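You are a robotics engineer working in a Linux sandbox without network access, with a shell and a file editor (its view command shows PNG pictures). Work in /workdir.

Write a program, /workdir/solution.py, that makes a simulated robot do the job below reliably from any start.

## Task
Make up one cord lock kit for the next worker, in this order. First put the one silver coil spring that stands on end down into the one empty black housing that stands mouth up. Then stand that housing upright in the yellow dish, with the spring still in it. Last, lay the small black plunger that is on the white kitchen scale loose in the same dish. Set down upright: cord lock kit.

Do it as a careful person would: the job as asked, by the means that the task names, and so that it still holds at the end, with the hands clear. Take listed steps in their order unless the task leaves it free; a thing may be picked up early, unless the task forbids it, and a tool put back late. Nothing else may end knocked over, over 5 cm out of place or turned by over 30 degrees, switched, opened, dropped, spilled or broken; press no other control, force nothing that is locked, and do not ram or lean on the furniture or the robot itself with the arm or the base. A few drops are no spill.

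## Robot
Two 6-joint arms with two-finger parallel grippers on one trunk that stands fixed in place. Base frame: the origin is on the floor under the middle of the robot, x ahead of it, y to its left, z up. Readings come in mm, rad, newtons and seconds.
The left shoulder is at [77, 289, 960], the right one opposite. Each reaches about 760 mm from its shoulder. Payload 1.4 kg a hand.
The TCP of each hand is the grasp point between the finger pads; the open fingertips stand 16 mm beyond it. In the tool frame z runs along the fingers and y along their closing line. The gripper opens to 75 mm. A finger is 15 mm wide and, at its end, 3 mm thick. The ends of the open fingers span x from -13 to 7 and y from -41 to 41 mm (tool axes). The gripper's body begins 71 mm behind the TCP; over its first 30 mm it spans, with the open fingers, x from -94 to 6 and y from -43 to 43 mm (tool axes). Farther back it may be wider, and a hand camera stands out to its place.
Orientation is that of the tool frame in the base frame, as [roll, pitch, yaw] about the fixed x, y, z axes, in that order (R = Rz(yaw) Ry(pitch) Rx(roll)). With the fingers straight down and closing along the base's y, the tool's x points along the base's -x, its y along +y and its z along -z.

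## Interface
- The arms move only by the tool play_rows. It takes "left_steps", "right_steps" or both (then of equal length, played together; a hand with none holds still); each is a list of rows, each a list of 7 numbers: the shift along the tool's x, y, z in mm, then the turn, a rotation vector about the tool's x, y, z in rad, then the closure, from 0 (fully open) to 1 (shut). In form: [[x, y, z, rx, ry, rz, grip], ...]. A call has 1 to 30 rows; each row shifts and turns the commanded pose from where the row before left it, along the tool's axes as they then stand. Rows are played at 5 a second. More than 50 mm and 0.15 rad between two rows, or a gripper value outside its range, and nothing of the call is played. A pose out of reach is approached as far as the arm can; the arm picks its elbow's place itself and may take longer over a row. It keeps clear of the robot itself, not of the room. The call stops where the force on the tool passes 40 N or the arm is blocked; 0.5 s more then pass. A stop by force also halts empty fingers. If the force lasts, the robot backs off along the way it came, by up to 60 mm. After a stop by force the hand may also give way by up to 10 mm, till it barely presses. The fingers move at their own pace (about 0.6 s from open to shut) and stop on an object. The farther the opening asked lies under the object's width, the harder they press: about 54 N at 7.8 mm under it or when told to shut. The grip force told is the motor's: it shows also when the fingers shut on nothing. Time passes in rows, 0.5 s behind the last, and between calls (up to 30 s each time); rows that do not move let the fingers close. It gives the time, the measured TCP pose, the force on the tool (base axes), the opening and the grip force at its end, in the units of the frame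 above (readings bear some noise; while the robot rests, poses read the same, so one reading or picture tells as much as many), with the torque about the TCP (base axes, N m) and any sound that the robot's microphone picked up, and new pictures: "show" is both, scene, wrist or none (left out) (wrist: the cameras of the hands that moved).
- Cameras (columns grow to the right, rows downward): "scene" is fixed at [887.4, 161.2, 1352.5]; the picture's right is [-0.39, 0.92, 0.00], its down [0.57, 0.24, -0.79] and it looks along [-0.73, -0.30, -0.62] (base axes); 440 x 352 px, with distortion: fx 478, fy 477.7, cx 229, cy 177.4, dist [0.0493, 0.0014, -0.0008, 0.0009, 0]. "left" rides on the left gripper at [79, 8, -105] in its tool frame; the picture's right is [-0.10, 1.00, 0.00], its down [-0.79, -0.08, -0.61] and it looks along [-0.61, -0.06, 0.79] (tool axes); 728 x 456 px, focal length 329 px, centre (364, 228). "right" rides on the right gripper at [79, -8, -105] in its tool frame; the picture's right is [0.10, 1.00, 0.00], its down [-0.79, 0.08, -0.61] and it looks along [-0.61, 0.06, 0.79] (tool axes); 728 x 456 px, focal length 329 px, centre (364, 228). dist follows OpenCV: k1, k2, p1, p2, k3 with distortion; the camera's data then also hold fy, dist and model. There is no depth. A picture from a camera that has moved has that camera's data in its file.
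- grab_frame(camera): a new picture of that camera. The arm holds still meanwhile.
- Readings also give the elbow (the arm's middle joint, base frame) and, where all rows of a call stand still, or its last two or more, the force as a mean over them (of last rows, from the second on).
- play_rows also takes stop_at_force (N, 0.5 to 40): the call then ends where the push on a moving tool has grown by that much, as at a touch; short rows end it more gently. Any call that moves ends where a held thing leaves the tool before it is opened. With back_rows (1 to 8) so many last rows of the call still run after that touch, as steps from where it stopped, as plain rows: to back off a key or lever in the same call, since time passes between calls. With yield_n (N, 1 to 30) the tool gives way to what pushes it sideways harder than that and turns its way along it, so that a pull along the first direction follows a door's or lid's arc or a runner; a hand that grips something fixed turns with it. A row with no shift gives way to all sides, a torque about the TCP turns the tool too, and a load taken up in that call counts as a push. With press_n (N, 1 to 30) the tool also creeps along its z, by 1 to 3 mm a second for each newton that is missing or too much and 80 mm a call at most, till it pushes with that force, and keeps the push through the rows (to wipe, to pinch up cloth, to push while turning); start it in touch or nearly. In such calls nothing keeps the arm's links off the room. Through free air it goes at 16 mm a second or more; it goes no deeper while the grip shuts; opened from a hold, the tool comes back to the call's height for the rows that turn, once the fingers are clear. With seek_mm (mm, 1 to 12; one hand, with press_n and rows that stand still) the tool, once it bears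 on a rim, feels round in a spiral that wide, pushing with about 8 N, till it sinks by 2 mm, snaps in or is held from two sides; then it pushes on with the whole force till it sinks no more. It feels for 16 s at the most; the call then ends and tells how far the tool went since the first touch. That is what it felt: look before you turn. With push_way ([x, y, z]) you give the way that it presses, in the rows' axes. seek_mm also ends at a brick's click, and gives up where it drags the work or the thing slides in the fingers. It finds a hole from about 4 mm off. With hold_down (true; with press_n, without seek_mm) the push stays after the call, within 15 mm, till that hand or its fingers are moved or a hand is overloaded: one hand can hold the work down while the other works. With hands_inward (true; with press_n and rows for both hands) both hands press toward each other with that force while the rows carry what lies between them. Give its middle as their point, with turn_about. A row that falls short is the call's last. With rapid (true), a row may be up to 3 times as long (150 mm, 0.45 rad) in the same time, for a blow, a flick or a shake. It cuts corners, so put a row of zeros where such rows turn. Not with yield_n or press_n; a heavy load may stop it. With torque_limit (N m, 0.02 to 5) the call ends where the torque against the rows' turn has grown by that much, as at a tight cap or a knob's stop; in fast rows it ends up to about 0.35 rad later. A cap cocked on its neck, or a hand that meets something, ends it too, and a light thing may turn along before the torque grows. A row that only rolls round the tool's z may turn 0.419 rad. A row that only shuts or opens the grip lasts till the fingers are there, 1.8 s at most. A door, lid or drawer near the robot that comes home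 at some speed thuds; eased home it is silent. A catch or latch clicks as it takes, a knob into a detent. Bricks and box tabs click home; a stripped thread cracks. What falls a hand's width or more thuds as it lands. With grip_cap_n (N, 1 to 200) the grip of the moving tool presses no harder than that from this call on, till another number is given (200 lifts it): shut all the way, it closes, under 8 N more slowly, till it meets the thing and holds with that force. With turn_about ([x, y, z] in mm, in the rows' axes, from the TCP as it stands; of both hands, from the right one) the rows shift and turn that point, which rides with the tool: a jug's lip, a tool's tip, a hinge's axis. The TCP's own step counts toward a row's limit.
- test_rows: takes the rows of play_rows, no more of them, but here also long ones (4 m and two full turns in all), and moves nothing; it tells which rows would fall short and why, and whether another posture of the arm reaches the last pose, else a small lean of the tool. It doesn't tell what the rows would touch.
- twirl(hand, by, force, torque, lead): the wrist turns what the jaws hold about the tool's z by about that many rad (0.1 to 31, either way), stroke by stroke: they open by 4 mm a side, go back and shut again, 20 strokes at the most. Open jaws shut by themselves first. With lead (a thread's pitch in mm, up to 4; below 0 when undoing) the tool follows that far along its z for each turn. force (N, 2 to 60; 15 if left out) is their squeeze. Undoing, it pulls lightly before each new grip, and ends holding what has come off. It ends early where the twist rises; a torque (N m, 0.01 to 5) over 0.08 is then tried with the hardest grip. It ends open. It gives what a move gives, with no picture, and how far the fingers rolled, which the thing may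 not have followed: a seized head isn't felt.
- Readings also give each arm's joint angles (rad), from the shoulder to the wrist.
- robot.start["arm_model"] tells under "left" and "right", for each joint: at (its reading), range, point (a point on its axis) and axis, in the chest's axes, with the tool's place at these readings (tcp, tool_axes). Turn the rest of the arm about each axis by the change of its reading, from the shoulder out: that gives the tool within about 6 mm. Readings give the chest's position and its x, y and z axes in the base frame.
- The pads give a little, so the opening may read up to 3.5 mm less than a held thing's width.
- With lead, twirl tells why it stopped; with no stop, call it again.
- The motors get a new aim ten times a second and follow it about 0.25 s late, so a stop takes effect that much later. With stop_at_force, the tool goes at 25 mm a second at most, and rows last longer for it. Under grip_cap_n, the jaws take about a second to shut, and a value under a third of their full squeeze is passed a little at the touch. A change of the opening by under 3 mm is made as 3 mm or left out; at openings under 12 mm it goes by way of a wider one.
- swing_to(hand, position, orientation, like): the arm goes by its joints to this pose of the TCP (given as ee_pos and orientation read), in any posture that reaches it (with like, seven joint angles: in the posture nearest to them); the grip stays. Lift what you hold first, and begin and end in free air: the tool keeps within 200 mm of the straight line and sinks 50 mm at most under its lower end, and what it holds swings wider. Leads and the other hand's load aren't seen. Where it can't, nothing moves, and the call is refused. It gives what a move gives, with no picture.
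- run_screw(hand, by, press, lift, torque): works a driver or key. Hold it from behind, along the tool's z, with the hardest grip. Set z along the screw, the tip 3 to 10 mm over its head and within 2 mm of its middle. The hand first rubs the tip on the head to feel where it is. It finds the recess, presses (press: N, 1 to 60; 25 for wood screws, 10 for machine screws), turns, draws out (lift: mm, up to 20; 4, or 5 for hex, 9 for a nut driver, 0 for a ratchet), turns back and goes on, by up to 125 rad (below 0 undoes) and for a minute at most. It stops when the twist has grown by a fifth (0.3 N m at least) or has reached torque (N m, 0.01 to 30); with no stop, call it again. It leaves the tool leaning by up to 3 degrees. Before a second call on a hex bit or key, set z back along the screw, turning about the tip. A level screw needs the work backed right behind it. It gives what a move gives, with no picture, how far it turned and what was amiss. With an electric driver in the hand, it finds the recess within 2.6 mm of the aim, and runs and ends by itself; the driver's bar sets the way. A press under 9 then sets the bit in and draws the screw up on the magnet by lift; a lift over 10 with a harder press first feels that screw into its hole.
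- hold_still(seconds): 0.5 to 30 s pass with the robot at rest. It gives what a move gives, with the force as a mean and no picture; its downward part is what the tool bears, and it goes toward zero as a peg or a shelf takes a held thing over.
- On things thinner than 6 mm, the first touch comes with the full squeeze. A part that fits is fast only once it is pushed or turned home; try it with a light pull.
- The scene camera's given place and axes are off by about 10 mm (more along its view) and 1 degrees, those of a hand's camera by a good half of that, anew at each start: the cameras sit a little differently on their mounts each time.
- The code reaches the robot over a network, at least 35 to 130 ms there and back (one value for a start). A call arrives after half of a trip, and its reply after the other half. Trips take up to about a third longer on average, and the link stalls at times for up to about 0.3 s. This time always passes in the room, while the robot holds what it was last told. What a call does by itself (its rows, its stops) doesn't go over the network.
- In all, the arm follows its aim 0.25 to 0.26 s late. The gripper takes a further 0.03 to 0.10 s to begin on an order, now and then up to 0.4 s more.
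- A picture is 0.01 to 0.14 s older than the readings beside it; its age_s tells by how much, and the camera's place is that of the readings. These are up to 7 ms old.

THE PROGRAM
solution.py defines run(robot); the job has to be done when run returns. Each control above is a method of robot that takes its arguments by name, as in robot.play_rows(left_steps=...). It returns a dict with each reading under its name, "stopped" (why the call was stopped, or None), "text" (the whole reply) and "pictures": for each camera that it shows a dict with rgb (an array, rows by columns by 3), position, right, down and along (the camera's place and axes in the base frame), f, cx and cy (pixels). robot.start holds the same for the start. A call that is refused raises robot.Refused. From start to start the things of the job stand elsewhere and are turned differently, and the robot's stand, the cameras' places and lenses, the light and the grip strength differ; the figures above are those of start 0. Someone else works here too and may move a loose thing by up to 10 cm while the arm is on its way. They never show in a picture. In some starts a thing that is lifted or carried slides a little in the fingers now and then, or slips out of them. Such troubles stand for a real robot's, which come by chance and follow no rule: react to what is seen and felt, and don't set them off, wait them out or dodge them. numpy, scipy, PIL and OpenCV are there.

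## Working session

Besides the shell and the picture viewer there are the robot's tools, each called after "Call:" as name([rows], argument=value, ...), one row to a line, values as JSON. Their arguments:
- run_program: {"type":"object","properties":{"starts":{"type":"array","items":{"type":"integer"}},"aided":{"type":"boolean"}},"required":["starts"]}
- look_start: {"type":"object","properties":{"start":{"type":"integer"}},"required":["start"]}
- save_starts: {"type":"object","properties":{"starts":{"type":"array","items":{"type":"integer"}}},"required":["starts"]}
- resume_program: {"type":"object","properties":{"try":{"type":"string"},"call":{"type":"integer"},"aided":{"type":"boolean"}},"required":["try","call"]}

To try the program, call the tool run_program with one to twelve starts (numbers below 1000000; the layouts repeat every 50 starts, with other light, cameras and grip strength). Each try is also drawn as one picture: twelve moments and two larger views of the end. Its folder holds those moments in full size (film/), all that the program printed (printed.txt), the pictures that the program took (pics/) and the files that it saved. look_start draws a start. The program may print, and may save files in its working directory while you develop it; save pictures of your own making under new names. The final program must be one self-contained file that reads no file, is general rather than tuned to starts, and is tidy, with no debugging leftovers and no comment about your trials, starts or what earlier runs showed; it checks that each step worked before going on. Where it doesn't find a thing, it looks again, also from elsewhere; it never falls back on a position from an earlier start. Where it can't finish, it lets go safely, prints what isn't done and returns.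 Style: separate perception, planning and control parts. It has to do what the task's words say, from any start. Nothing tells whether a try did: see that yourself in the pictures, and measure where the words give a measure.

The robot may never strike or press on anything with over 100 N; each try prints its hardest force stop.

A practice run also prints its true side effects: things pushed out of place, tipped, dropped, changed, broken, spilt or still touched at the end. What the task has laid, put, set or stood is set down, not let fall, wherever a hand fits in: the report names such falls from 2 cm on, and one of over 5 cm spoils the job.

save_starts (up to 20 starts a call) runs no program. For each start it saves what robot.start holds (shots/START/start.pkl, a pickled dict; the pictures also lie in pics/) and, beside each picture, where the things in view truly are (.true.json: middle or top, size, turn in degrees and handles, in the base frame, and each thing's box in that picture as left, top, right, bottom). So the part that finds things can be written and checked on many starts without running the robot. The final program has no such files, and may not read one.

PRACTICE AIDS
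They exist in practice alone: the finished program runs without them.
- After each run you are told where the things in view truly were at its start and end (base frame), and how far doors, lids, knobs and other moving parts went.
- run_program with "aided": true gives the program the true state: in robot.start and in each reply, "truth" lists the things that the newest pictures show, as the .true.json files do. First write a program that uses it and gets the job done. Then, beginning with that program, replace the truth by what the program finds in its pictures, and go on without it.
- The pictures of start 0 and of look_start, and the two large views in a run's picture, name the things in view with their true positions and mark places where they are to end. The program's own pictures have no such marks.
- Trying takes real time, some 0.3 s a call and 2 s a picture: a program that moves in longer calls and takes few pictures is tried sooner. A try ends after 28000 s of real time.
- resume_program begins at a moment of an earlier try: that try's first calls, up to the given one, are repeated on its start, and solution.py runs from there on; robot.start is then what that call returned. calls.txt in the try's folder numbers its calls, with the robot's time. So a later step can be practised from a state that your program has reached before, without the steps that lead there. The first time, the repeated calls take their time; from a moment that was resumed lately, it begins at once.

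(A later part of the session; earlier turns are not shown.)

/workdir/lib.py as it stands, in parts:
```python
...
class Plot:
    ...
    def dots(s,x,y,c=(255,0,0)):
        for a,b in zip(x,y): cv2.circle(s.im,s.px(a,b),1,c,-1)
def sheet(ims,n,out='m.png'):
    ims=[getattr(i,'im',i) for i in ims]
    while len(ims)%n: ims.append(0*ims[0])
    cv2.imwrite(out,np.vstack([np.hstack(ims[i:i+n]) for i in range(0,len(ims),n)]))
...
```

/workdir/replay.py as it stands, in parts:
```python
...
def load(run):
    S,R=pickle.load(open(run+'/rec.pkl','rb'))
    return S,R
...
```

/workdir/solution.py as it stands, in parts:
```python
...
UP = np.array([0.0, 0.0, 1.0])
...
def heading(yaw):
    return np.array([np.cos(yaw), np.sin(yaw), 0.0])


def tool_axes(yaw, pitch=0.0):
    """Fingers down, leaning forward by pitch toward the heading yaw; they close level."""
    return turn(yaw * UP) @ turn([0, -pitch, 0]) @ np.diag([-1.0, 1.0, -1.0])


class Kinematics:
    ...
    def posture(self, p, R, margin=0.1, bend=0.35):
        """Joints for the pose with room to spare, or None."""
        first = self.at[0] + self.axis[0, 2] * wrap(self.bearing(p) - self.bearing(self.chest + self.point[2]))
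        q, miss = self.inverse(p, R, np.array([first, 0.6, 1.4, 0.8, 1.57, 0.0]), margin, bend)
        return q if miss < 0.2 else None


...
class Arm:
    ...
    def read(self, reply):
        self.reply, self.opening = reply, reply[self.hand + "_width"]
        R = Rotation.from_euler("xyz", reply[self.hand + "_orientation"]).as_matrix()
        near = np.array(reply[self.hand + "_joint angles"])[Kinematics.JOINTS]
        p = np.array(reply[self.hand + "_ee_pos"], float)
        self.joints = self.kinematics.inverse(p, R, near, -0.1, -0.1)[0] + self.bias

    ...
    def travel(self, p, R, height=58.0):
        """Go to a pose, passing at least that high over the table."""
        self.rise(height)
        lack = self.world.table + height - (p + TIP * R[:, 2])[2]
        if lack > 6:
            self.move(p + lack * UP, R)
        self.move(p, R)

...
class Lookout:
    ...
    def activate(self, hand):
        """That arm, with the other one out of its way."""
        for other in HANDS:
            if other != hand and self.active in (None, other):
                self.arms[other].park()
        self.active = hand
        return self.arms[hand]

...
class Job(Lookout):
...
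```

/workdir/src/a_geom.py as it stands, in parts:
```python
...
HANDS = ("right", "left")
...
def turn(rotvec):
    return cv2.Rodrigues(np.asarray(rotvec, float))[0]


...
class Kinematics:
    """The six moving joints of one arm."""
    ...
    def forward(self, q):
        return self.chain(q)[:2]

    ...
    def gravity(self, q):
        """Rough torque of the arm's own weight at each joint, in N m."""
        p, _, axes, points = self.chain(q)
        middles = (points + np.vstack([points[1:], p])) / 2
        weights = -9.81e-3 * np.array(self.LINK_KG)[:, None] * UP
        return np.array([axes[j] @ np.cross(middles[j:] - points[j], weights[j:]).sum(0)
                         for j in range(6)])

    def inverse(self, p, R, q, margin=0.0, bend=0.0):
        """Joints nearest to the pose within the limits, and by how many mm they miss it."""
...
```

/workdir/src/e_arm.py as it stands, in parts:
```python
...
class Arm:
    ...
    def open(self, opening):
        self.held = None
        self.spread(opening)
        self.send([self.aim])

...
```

View /workdir/m.png

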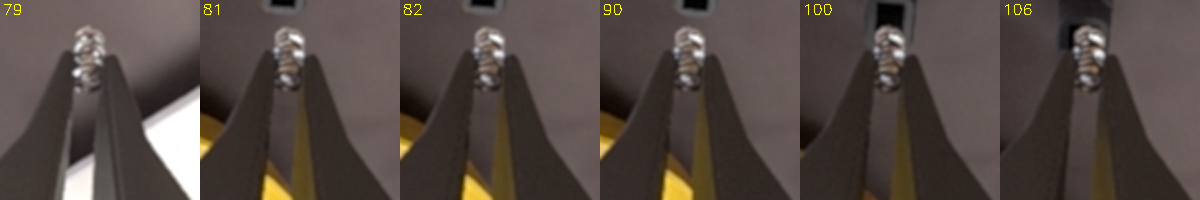

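```bash
cd /workdir && cat > t15.py <<'EOF'
from lib import *
from replay import load
import pickle
def moves(run):
    S,R=load(run);out={}
    for h in HANDS:
        K=Kinematics(S,h)
        def jo(r):
            Rm=Rotation.from_euler('xyz',r[h+'_orientation']).as_matrix()
            return K.inverse(np.array(r[h+'_ee_pos'],float),Rm,np.array(r[h+'_joint angles'])[K.JOINTS],-.1,-.1)[0]
        q=jo(S);p,A=K.forward(q);aim=q.copy();L=[]
        for i,(n,kw,r) in enumerate(R):
            if n!='play_rows' or h+'_steps' not in kw: continue
            aims=[aim]
            for row in kw[h+'_steps']:
                p=p+A@np.array(row[:3]);A=A@turn(row[3:6]);aims.append(K.inverse(p,A,aims[-1],-.1,-.1)[0])
            q2=jo(r);L.append(dict(i=i+1,q0=q,q1=q2,aims=np.array(aims),tau=K.gravity(q2),raw=np.array(r[h+'_joint angles'])[K.JOINTS]));q=q2;aim=aims[-1]
            if r['stopped']: break
        out[h]=L
    return out
if __name__=='__main__':
    D={run:moves(run) for run in sorted(glob.glob('runs/00[89]_start*'))}
    pickle.dump(D,open('moves.pkl','wb'))
    for run in D:
        L=D[run]['right']
        if len(L)<60: continue
        print(run,len(L))
        for j in range(6):
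            d=np.array([m['q1'][j]-m['q0'][j] for m in L])*1e3;lag=np.array([m['aims'][-1,j]-m['q1'][j] for m in L])*1e3;tau=np.array([m['tau'][j] for m in L])
            lastv=np.array([m['aims'][-2,j]-m['aims'][-3,j] if len(m['aims'])>2 else 0 for m in L])*1e3
            k=(np.abs(d)>8)&(np.sign(lastv)==np.sign(d));w=np.sign(d)
            X=np.c_[np.ones(len(d)),tau,w,w*np.abs(tau),w*np.minimum(np.abs(lastv),60)/60][k]
            c=np.linalg.solve(X.T@X+.01*np.eye(5),X.T@lag[k]);res=lag[k]-X@c
            X0=X[:,[0,2]];r0=lag[k]-X0@np.linalg.lstsq(X0,lag[k],rcond=None)[0]
            print('  J',j,k.sum(),'tau %.1f..%.1f'%(tau.min(),tau.max()),c,'res %.1f simple %.1f'%(res.std(),r0.std()),'ac %.2f'%np.corrcoef(res[1:],res[:-1])[0,1])
EOF
python t15.py
```

```text
runs/009_start0 242
  J 0 181 tau 0.0..0.0 [ 0.55  0.    3.48  0.   -4.3 ] res 2.7 simple 3.0 ac 0.23
  J 1 183 tau 5.5..13.0 [-1.32  0.72  1.37  0.7   7.5 ] res 6.4 simple 7.1 ac 0.15
  J 2 193 tau 4.3..6.0 [25.64 -7.44  9.35 -0.82  4.51] res 12.7 simple 13.1 ac 0.05
  J 3 210 tau 0.0..0.9 [3.64 9.69 1.96 0.72 7.02] res 7.4 simple 7.8 ac 0.12
  J 4 57 tau -0.2..0.2 [-2.16 38.25  2.52 -6.44  8.26] res 2.5 simple 2.9 ac 0.06
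  J 5 161 tau -0.0..0.0 [ -0.26 -25.28   3.72  -5.36   1.11] res 3.4 simple 3.4 ac 0.14
runs/009_start18 342
  J 0 279 tau 0.0..0.0 [1.61 0.   3.4  0.   0.28] res 2.4 simple 2.4 ac 0.16
  J 1 287 tau 3.3..14.1 [-0.95  0.03  1.23  0.85  4.91] res 7.6 simple 8.1 ac 0.33
  J 2 268 tau 4.0..6.3 [36.46 -8.49  7.83 -1.01  4.  ] res 13.3 simple 14.0 ac 0.27
  J 3 296 tau -0.1..1.2 [ 2.25  2.66  5.35 -3.15  0.36] res 7.6 simple 7.8 ac 0.21
  J 4 123 tau -0.1..0.2 [ -2.36  10.48   3.75 -20.89   8.79] res 3.6 simple 4.0 ac 0.19
  J 5 248 tau -0.0..0.0 [ -1.06 -40.84   1.13  -5.81   5.11] res 3.2 simple 3.5 ac 0.27
runs/009_start9 85
  J 0 22 tau 0.0..0.0 [ 0.41  0.    3.81  0.   -2.72] res 1.3 simple 1.5 ac 0.21
  J 1 40 tau 5.4..12.9 [ 5.36 -0.72 17.63 -0.54  3.6 ] res 3.4 simple 3.6 ac 0.32
  J 2 45 tau 4.4..5.8 [ 5.33 -1.24 41.07 -7.73  5.62] res 6.2 simple 6.7 ac 0.05
  J 3 56 tau -0.1..0.8 [ 2.08  0.84  2.36 -0.36  2.42] res 4.9 simple 4.9 ac -0.09
  J 4 7 tau -0.2..0.2 [-0.51 16.29  6.86  3.6   1.56] res 1.4 simple 1.8 ac -0.52
  J 5 29 tau -0.0..0.0 [ 1.74 -0.51  5.12 -3.84  1.76] res 2.5 simple 2.5 ac 0.08
```

```bash
cd /workdir && cat > t16.py <<'EOF'
from lib import *
D=pickle.load(open('moves.pkl','rb'));ims=[]
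for run in ('runs/009_start0','runs/009_start18'):
    L=D[run]['right']
    q=np.array([m['q1'] for m in L]);d=np.array([m['q1']-m['q0'] for m in L])*1e3;lag=np.array([m['aims'][-1]-m['q1'] for m in L])*1e3
    raw=np.array([m['raw']-m['q1'] for m in L])*1e3;print(raw.mean(0),raw.std(0))
    for j in (1,2,3):
        P=Plot((0.4,2.2),(-60,60),f'J{j} lag vs elbow',gx=.2,gy=20)
        P.dots(q[d[:,j]>8,2],lag[d[:,j]>8,j],(255,0,0));P.dots(q[d[:,j]<-8,2],lag[d[:,j]<-8,j],(0,0,255));ims.append(P)
sheet(ims,3)
EOF
rm -f m.png; python t16.py
```

```text
[ 0.44 -0.55  1.58 -1.12  0.1   0.26] [0.7  1.32 2.22 1.56 0.94 0.82]
[-0.08  0.4  -1.88  1.49 -0.03 -0.14] [0.67 1.26 2.12 1.58 0.87 0.87]
```

View /workdir/m.png

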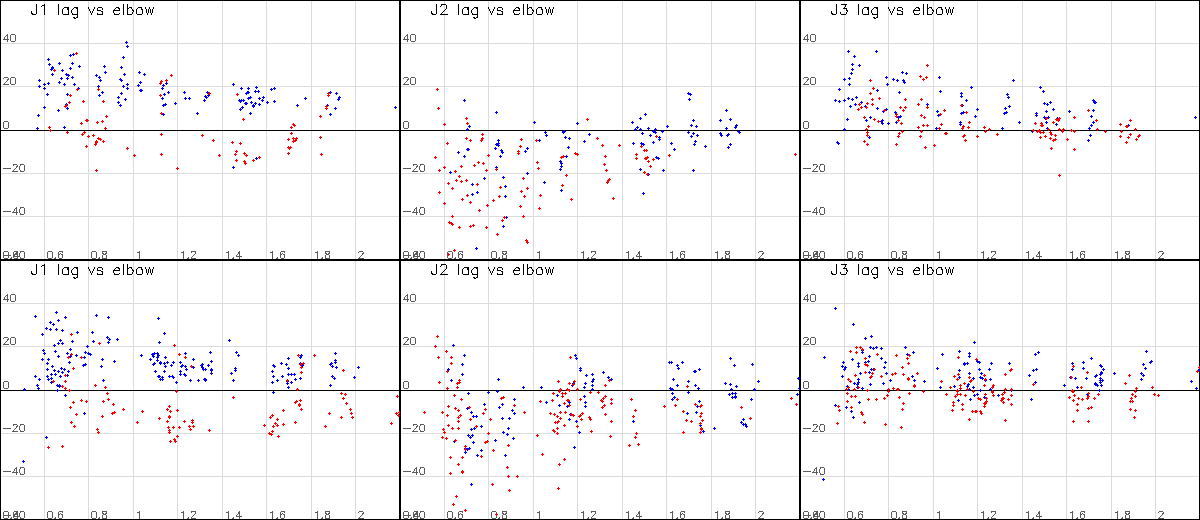

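```bash
cd /workdir && cat > mkexp.py <<'EOF'
import sys
src=''.join(open(f'/workdir/src/{f}.py').read() for f in ('a_geom','b_see','b2_things','c_world','d_plan','e_arm','f_job'))
open('solution.py','w').write(src+open(sys.argv[1]).read()+open('dev_tail.py').read())
EOF
cat > e1.py <<'EOF'

def run(robot):
    job=Job(robot);arm=job.activate("right");K=arm.kinematics;rng=np.random.default_rng(1);out=[]
    A=np.array([5,16,-12,10,8,8])*1e-3
    designs={"none":[],
      "B":[a*(-1)**k for k,a in enumerate(np.linspace(1.5,.3,10))],
      "C":[a*(-1)**k for k,a in enumerate(np.linspace(2.5,.6,10))],
      "C20":[a*(-1)**k for k,a in enumerate(np.linspace(2.5,.6,20))],
      "D":[a*(-1)**(k//2) for k,a in enumerate(np.linspace(1.5,.3,20))],
      "E":[a*(-1)**k for k,a in enumerate(np.linspace(4,.6,20))]}
    for rad,pitch in ((380,0),(560,.45)):
        p0=np.r_[K.shoulder[:2]+rad*heading(.4)[:2],830];R=tool_axes(.4,pitch)
        arm.travel(p0,R);q0=K.posture(p0,R)
        for name,d in designs.items():
            for n in range(12):
                q=K.inverse(p0+rng.uniform(-5,5,3),R@turn(rng.uniform(-.01,.01,3)),q0)[0]
                aims=[q]+[q+A*a for a in d]+[q]
                rows=[[*map(float,arm.row(a,b)),0.5] for a,b in zip([arm.aim]+aims,aims+[q])];arm.aim=q
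                arm.read(robot.play_rows(right_steps=rows))
                out.append((rad,name,q-arm.joints,(K.forward(arm.joints)[0]-K.forward(q)[0])@turn(.4*UP)))
    pickle.dump(out,open("exp.pkl","wb"))
EOF
python mkexp.py e1.py
```

```text
(no output)
```

Call:
run_program(starts=[0,18], aided=true)

```text
start 0: the program ran to its end; ended at 563 s after 147 calls; force stops 0; side effects: none; picture: runs/010_start0/film.png
truly, at the start (base frame, mm): coil spring middle [368.0, -2.0, 758.0], turned -159.0 degrees; housing pocket top [412.0, -138.0, 752.0], turned 159.0 degrees; cord lock housing with spring middle [412.0, -138.0, 762.0], turned 159.0 degrees; yellow dish top [511.0, -135.0, 757.0], turned -19.0 degrees; cord lock plunger middle [416.0, 92.0, 771.0], turned 90.0 degrees; kitchen scale middle [450.0, 122.0, 759.0], turned 90.0 degrees; kitchen scale tare button middle [536.0, 177.0, 769.0], slid to -0.0 (shut 0.0, open 2.0); yellow parts dish middle [511.0, -135.0, 769.0], turned -19.0 degrees; green drinking bottle middle [650.0, 272.0, 849.0], turned 90.0 degrees; hand brush middle [750.0, -168.0, 789.0], turned 180.0 degrees
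truly, at the end (base frame, mm): coil spring middle [368.0, -2.0, 758.0], turned -159.0 degrees; housing pocket top [412.0, -138.0, 752.0], turned 159.0 degrees; cord lock housing with spring middle [412.0, -138.0, 762.0], turned 159.0 degrees; yellow dish top [511.0, -135.0, 757.0], turned -19.0 degrees; cord lock plunger middle [416.0, 92.0, 771.0], turned 90.0 degrees; yellow parts dish middle [511.0, -135.0, 769.0], turned -19.0 degrees; hand brush middle [750.0, -168.0, 789.0], turned 180.0 degrees; kitchen scale middle [450.0, 122.0, 759.0], turned 90.0 degrees; kitchen scale tare button middle [536.0, 177.0, 769.0], slid to -0.0 (shut 0.0, open 2.0); green drinking bottle middle [650.0, 272.0, 849.0], turned 90.0 degrees; white parts dish middle [880.0, 170.0, 769.0], turned 90.0 degrees
truly, parts that move: kitchen scale tare button slides from 0 (shut) to 2 (open) mm: -0 at the start, -0 to -0 on the way, -0 at the end

start 18: the program ran to its end; ended at 562 s after 147 calls; force stops 0; side effects: none; picture: runs/010_start18/film.png
truly, at the start (base frame, mm): coil spring middle [368.0, -137.0, 758.0], turned 21.0 degrees; housing pocket top [385.0, -39.0, 752.0], turned -98.0 degrees; cord lock housing with spring middle [385.0, -39.0, 762.0], turned -98.0 degrees; yellow dish top [576.0, -37.0, 757.0], turned 8.0 degrees; cord lock plunger middle [366.0, 127.0, 771.0], turned 90.0 degrees; kitchen scale middle [400.0, 157.0, 759.0], turned 90.0 degrees; kitchen scale tare button middle [486.0, 212.0, 769.0], slid to -0.0 (shut 0.0, open 2.0); bottle cap middle [600.0, 307.0, 940.0], turned 90.0 degrees; yellow parts dish middle [576.0, -37.0, 769.0], turned 8.0 degrees; green drinking bottle middle [600.0, 307.0, 849.0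], turned 90.0 degrees; hand brush middle [700.0, -133.0, 789.0], turned 180.0 degrees
truly, at the end (base frame, mm): coil spring middle [368.0, -137.0, 758.0], turned 21.0 degrees; housing pocket top [385.0, -39.0, 752.0], turned -98.0 degrees; cord lock housing with spring middle [385.0, -39.0, 762.0], turned -98.0 degrees; yellow dish top [576.0, -37.0, 757.0], turned 8.0 degrees; cord lock plunger middle [366.0, 127.0, 771.0], turned 90.0 degrees; yellow parts dish middle [576.0, -37.0, 769.0], turned 8.0 degrees; hand brush middle [700.0, -133.0, 789.0], turned 180.0 degrees; white parts dish middle [830.0, 70.0, 769.0], turned 90.0 degrees; kitchen scale middle [400.0, 157.0, 759.0], turned 90.0 degrees; kitchen scale tare button middle [486.0, 212.0, 769.0], slid to -0.0 (shut 0.0, open 2.0); bottle cap middle [600.0, 307.0, 940.0], turned 90.0 degrees; green drinking bottle middle [600.0, 307.0, 849.0], turned 90.0 degrees; cord lock housing middle [615.0, 477.0, 756.0], turned 79.0 degrees; cord lock plunger middle [606.0, 505.0, 753.0], turned 119.0 degrees; cord lock plunger middle [608.0, 526.0, 755.0], turned 146.0 degrees; cord lock plunger middle [624.0, 501.0, 759.0], turned -11.0 degrees
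truly, parts that move: kitchen scale tare button slides from 0 (shut) to 2 (open) mm: -0 at the start, -0 to -0 on the way, -0 at the end
```

```bash
cd /workdir && cat > t17.py <<'EOF'
from lib import *
for f in sorted(glob.glob(f'runs/{sys.argv[1]}_start*/exp.pkl')):
    o=pickle.load(open(f,'rb'));print(f)
    for key in dict.fromkeys((a,b) for a,b,_,_ in o):
        l=np.array([c for a,b,c,d in o if (a,b)==key])*1e3;x=np.array([d for a,b,c,d in o if (a,b)==key])
        print(key,'lag sd',l.std(0).round(1),'xyz mean',x.mean(0).round(1),'sd',x.std(0).round(2))
EOF
python t17.py 010
```

```text
runs/010_start0/exp.pkl
(380, 'none') lag sd [3.6 8.1 7.2 4.1 3.5 4. ] xyz mean [-0.2  0.4 -1.5] sd [1.77 1.39 3.09]
(380, 'B') lag sd [1.  2.8 3.2 2.  1.7 2.7] xyz mean [-0.5 -0.  -0.5] sd [0.79 0.38 0.69]
(380, 'C') lag sd [1.8 4.  6.7 3.7 1.8 2.4] xyz mean [-0.4 -0.2 -0.3] sd [1.03 0.74 0.59]
(380, 'C20') lag sd [1.5 3.4 3.7 2.5 1.1 2.8] xyz mean [ 0.5 -1.1 -0.7] sd [0.9  0.56 0.7 ]
(380, 'D') lag sd [1.1 1.9 4.1 3.3 2.2 2.2] xyz mean [ 0.9 -1.1 -0.6] sd [0.77 0.29 0.99]
(380, 'E') lag sd [1.2 2.9 4.8 3.6 1.6 1.7] xyz mean [ 1.6 -1.3  0.3] sd [0.91 0.42 1.04]
(560, 'none') lag sd [ 2.2 15.7 15.3 13.6  4.5  3.4] xyz mean [ 3.  -1.2  3.5] sd [1.76 0.87 5.78]
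(560, 'B') lag sd [1.9 3.3 6.9 4.1 1.9 1.7] xyz mean [ 1.8 -1.   1. ] sd [0.9  0.85 2.24]
(560, 'C') lag sd [1.1 5.3 7.3 5.1 1.6 1.6] xyz mean [ 1.4 -0.7  0.6] sd [1.   0.67 3.07]
(560, 'C20') lag sd [1.3 3.4 5.9 4.6 1.8 1.8] xyz mean [ 1.5 -0.3  1.6] sd [0.67 0.53 2.11]
(560, 'D') lag sd [0.7 2.6 4.9 3.7 1.8 1.4] xyz mean [ 1.2 -0.6 -0. ] sd [0.77 0.27 1.57]
(560, 'E') lag sd [1.5 6.4 7.9 5.5 1.8 1.8] xyz mean [ 1.8 -0.2  1.2] sd [0.82 0.76 2.35]
runs/010_start18/exp.pkl
(380, 'none') lag sd [4.1 9.4 4.5 4.3 3.3 4. ] xyz mean [-0.9  0.6 -1.6] sd [1.22 1.55 3.05]
(380, 'B') lag sd [1.4 1.8 2.4 2.7 1.  1.8] xyz mean [-0.7  0.4 -0.7] sd [0.36 0.51 0.73]
(380, 'C') lag sd [1.2 2.3 3.2 2.3 1.4 1.7] xyz mean [-0.2  0.2  0.1] sd [0.7  0.5  0.42]
(380, 'C20') lag sd [1.3 1.1 2.7 3.  1.3 3. ] xyz mean [ 0.2 -0.7  0.1] sd [0.55 0.63 0.52]
(380, 'D') lag sd [0.9 2.  3.  2.5 2.  2.2] xyz mean [ 0.8 -0.6  0.4] sd [0.8  0.32 0.93]
(380, 'E') lag sd [1.2 2.5 4.3 2.4 1.3 1.2] xyz mean [ 1.  -1.   0.8] sd [0.84 0.45 0.43]
(560, 'none') lag sd [ 2.9 10.3  8.9  6.1  6.   3.6] xyz mean [ 1.8 -1.1  1.9] sd [1.16 1.12 4.66]
(560, 'B') lag sd [1.  2.2 6.5 4.9 1.7 2. ] xyz mean [ 1.  -0.8 -0.3] sd [0.6  0.61 1.88]
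(560, 'C') lag sd [ 1.1  4.8 11.2  7.7  1.9  2.2] xyz mean [ 1.1 -0.4  0.3] sd [0.9  0.57 1.84]
(560, 'C20') lag sd [1.  2.6 5.2 3.8 2.  1.7] xyz mean [0.9 0.4 0.9] sd [0.73 0.4  1.77]
(560, 'D') lag sd [0.9 2.6 6.  5.3 1.9 0.9] xyz mean [ 0.4  0.3 -0.4] sd [0.74 0.54 1.72]
(560, 'E') lag sd [1.4 2.9 7.2 5.8 1.7 2.4] xyz mean [1.4 0.4 0.9] sd [0.66 0.77 1.53]
```

```bash
cd /workdir && cat > e1.py <<'EOF'

def run(robot):
    job=Job(robot);arm=job.activate("right");K=arm.kinematics;rng=np.random.default_rng(1);out=[]
    def alt(A,a,b,n,per=2): return [np.array(A)*1e-3*x*np.cos(2*np.pi*k/per) for k,x in enumerate(np.linspace(a,b,n))]
    def sq(A,a,b,n): return [np.array(A)*1e-3*x*(-1)**(k//2) for k,x in enumerate(np.linspace(a,b,n))]
    designs={
      "B":alt([5,16,-12,10,8,8],1.5,.3,10),
      "F":alt([5,18,-18,10,8,8],1.6,.3,16),
      "G":alt([5,18,14,10,8,8],1.6,.3,16),
      "H":alt([5,18,14,-10,8,8],1.6,.3,16),
      "I":alt([5,18,-14,-10,8,8],1.6,.3,16),
      "J":sq([5,18,14,-10,8,8],1.2,.2,24),
      "K":sq([5,18,-14,10,8,8],1.2,.2,24),
      "L":alt([5,18,14,-10,8,8],1.4,.2,24,3)}
    for rad,pitch in ((400,0),(560,.45)):
        p0=np.r_[K.shoulder[:2]+rad*heading(.4)[:2],830];R=tool_axes(.4,pitch)
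        arm.travel(p0,R);q0=K.posture(p0,R)
        for name,d in designs.items():
            for n in range(12):
                q=K.inverse(p0+rng.uniform(-5,5,3),R@turn(rng.uniform(-.01,.01,3)),q0)[0]
                aims=[q]+[q+a for a in d]+[q]
                rows=[[*map(float,arm.row(a,b)),0.5] for a,b in zip([arm.aim]+aims,aims+[q])];arm.aim=q
                arm.read(robot.play_rows(right_steps=rows))
                out.append((rad,name,q-arm.joints,(K.forward(arm.joints)[0]-K.forward(q)[0])@turn(.4*UP)))
    pickle.dump(out,open("exp.pkl","wb"))
EOF
python mkexp.py e1.py
```

```text
(no output)
```

Call:
run_program(starts=[9,14,22], aided=true)

```text
start 9: the program ran to its end; ended at 563 s after 124 calls; force stops 0; side effects: none; picture: runs/011_start9/film.png
truly, at the start (base frame, mm): coil spring middle [385.0, -95.0, 758.0], turned -89.0 degrees; housing pocket top [455.0, -111.0, 752.0], turned 145.0 degrees; cord lock housing with spring middle [455.0, -111.0, 762.0], turned 145.0 degrees; yellow dish top [725.0, -35.0, 757.0], turned 9.0 degrees; cord lock plunger middle [537.0, 120.0, 771.0], turned 90.0 degrees; kitchen scale middle [571.0, 150.0, 759.0], turned 90.0 degrees
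truly, at the end (base frame, mm): coil spring middle [385.0, -95.0, 758.0], turned -89.0 degrees; housing pocket top [455.0, -111.0, 752.0], turned 145.0 degrees; cord lock housing with spring middle [455.0, -111.0, 762.0], turned 145.0 degrees; yellow dish top [725.0, -35.0, 757.0], turned 9.0 degrees; cord lock plunger middle [537.0, 120.0, 771.0], turned 90.0 degrees; yellow parts dish middle [725.0, -35.0, 769.0], turned 9.0 degrees; kitchen scale middle [571.0, 150.0, 759.0], turned 90.0 degrees; hand brush middle [871.0, -140.0, 789.0], turned 180.0 degrees; kitchen scale tare button middle [657.0, 205.0, 769.0], slid to -0.0 (shut 0.0, open 2.0); white parts dish middle [880.0, 120.0, 769.0], turned 90.0 degrees; green drinking bottle middle [771.0, 300.0, 849.0], turned 90.0 degrees; bottle cap middle [771.0, 300.0, 940.0], turned 90.0 degrees
truly, parts that move: kitchen scale tare button slides from 0 (shut) to 2 (open) mm: -0 at the start, -0 to -0 on the way, -0 at the end
Traceback (most recent call last):
  File "solution.py", line 1626, in run
    _main(_Rec(robot))
    ~~~~~^^^^^^^^^^^^^
  File "solution.py", line 1597, in run
    arm.read(robot.play_rows(right_steps=rows))
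             ~~~~~~~~~~~~~~~^^^^^^^^^^^^^^^^^^
  File "solution.py", line 1618, in call
    r = getattr(s.robot, name)(**kw)
Refused: row 3 steps farther than a row can; nothing moved

start 14: the program ran to its end; ended at 561 s after 124 calls; force stops 0; side effects: none; picture: runs/011_start14/film.png
truly, at the start (base frame, mm): coil spring middle [458.0, -169.0, 758.0], turned -61.0 degrees; housing pocket top [446.0, -63.0, 752.0], turned 61.0 degrees; cord lock housing with spring middle [446.0, -63.0, 762.0], turned 61.0 degrees; yellow dish top [718.0, -25.0, 757.0], turned -168.0 degrees; cord lock plunger middle [561.0, 120.0, 771.0], turned 90.0 degrees; kitchen scale middle [595.0, 150.0, 759.0], turned 90.0 degrees
truly, at the end (base frame, mm): coil spring middle [458.0, -169.0, 758.0], turned -61.0 degrees; housing pocket top [446.0, -63.0, 752.0], turned 61.0 degrees; cord lock housing with spring middle [446.0, -63.0, 762.0], turned 61.0 degrees; yellow dish top [718.0, -25.0, 757.0], turned -168.0 degrees; cord lock plunger middle [561.0, 120.0, 771.0], turned 90.0 degrees; yellow parts dish middle [718.0, -25.0, 769.0], turned -168.0 degrees; kitchen scale middle [595.0, 150.0, 759.0], turned 90.0 degrees; hand brush middle [895.0, -140.0, 789.0], turned 180.0 degrees; kitchen scale tare button middle [681.0, 205.0, 769.0], slid to -0.0 (shut 0.0, open 2.0); white parts dish middle [880.0, 120.0, 769.0], turned 90.0 degrees; green drinking bottle middle [795.0, 300.0, 849.0], turned 90.0 degrees
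truly, parts that move: kitchen scale tare button slides from 0 (shut) to 2 (open) mm: -0 at the start, -0 to -0 on the way, -0 at the end
Traceback (most recent call last):
  File "solution.py", line 1626, in run
    _main(_Rec(robot))
    ~~~~~^^^^^^^^^^^^^
  File "solution.py", line 1597, in run
    arm.read(robot.play_rows(right_steps=rows))
             ~~~~~~~~~~~~~~~^^^^^^^^^^^^^^^^^^
  File "solution.py", line 1618, in call
    r = getattr(s.robot, name)(**kw)
Refused: row 3 steps farther than a row can; nothing moved

start 22: the program ran to its end; ended at 571 s after 124 calls; force stops 0; side effects: none; picture: runs/011_start22/film.png
truly, at the start (base frame, mm): coil spring middle [511.0, -130.0, 758.0], turned 90.0 degrees; housing pocket top [425.0, -85.0, 752.0], turned 152.0 degrees; cord lock housing with spring middle [425.0, -85.0, 762.0], turned 152.0 degrees; yellow dish top [669.0, -76.0, 757.0], turned -22.0 degrees; cord lock plunger middle [547.0, 70.0, 771.0], turned 90.0 degrees; kitchen scale middle [581.0, 100.0, 759.0], turned 90.0 degrees; yellow parts dish middle [669.0, -76.0, 769.0], turned -22.0 degrees
truly, at the end (base frame, mm): housing pocket top [425.0, -85.0, 752.0], turned 152.0 degrees; cord lock housing with spring middle [425.0, -85.0, 762.0], turned 152.0 degrees; yellow dish top [669.0, -76.0, 757.0], turned -22.0 degrees; cord lock plunger middle [547.0, 70.0, 771.0], turned 90.0 degrees; yellow parts dish middle [669.0, -76.0, 769.0], turned -22.0 degrees; kitchen scale middle [581.0, 100.0, 759.0], turned 90.0 degrees; kitchen scale tare button middle [667.0, 155.0, 769.0], slid to -0.0 (shut 0.0, open 2.0); hand brush middle [881.0, -190.0, 789.0], turned 180.0 degrees; white parts dish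 middle [830.0, 70.0, 769.0], turned 90.0 degrees; green drinking bottle middle [781.0, 250.0, 849.0], turned 90.0 degrees; cord lock housing middle [615.0, 477.0, 756.0], turned 79.0 degrees; cord lock plunger middle [606.0, 505.0, 753.0], turned 119.0 degrees; cord lock plunger middle [608.0, 526.0, 755.0], turned 146.0 degrees; cord lock plunger middle [630.0, 459.0, 753.0], turned 169.0 degrees; cord lock plunger middle [624.0, 501.0, 759.0], turned -11.0 degrees; cord lock plunger middle [624.0, 501.0, 753.0], turned -74.0 degrees
truly, parts that move: kitchen scale tare button slides from 0 (shut) to 2 (open) mm: -0 at the start, -0 to -0 on the way, -0 at the end
Traceback (most recent call last):
  File "solution.py", line 1626, in run
    _main(_Rec(robot))
    ~~~~~^^^^^^^^^^^^^
  File "solution.py", line 1597, in run
    arm.read(robot.play_rows(right_steps=rows))
             ~~~~~~~~~~~~~~~^^^^^^^^^^^^^^^^^^
  File "solution.py", line 1618, in call
    r = getattr(s.robot, name)(**kw)
Refused: row 3 steps farther than a row can; nothing moved
```

```bash
cd /workdir && cat > t17.py <<'EOF'
from lib import *
O=[pickle.load(open(f,'rb')) for f in sorted(glob.glob(f'runs/{sys.argv[1]}_start*/exp.pkl'))]
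for key in dict.fromkeys((a,b) for a,b,_,_ in O[0]):
    l=np.array([np.array([c for a,b,c,d in o if (a,b)==key]).var(0) for o in O]).mean(0)**.5*1e3;x=np.array([np.array([d for a,b,c,d in o if (a,b)==key]).var(0) for o in O]).mean(0)**.5
    print(key,'lag sd',l.round(1),'sd',x.round(2))
EOF
python t17.py 011
```

```text
Traceback (most recent call last):
  File "/workdir/t17.py", line 3, in <module>
    for key in dict.fromkeys((a,b) for a,b,_,_ in O[0]):
                                                  ~^^^
IndexError: list index out of range
```

```bash
cd /workdir && cat > t17.py <<'EOF'
from lib import *
from t15 import moves
from replay import load
res={}
for run in sorted(glob.glob('runs/011_start*')):
    L=moves(run)['right'];K=Kinematics(load(run)[0],'right')
    L=[m for m in L if len(m['aims'])>=14 and np.abs(m['q1']-m['q0']).max()<.15]
    for k in range(len(L)//12):
        M=L[12*k:12*k+12]
        l=np.array([m['aims'][-1]-m['q1'] for m in M])*1e3;x=np.array([(K.forward(m['q1'])[0]-K.forward(m['aims'][-1])[0])@turn(.4*UP) for m in M])
        res.setdefault(k,[]).append(np.r_[l.var(0),x.var(0)])
for k,v in res.items(): print('BFGHIJKLBF'[k],(np.mean(v,0)**.5).round(2))
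EOF
python t17.py
```

```text
B [1.02 2.29 3.18 2.73 1.28 1.72 0.6  0.36 0.83]
F [1.07 1.96 3.6  2.94 1.31 1.67 0.56 0.37 0.75]
G [1.23 2.76 3.01 2.72 1.26 1.73 0.77 0.45 0.92]
H [1.29 2.25 3.85 3.12 1.3  2.36 0.86 0.53 0.89]
I [0.95 1.82 3.91 2.57 1.26 2.   0.75 0.47 0.68]
J [0.94 2.21 4.12 4.09 1.19 1.6  0.57 0.39 0.88]
K [1.08 2.27 4.39 5.1  1.61 1.52 0.55 0.38 1.08]
L [1.58 2.87 2.91 3.82 1.52 3.45 0.87 0.71 1.04]
B [0.86 3.11 9.04 5.86 1.61 1.66 0.99 0.5  2.  ]
F [0.87 2.7  5.37 4.58 1.54 1.61 0.57 0.51 1.28]
```

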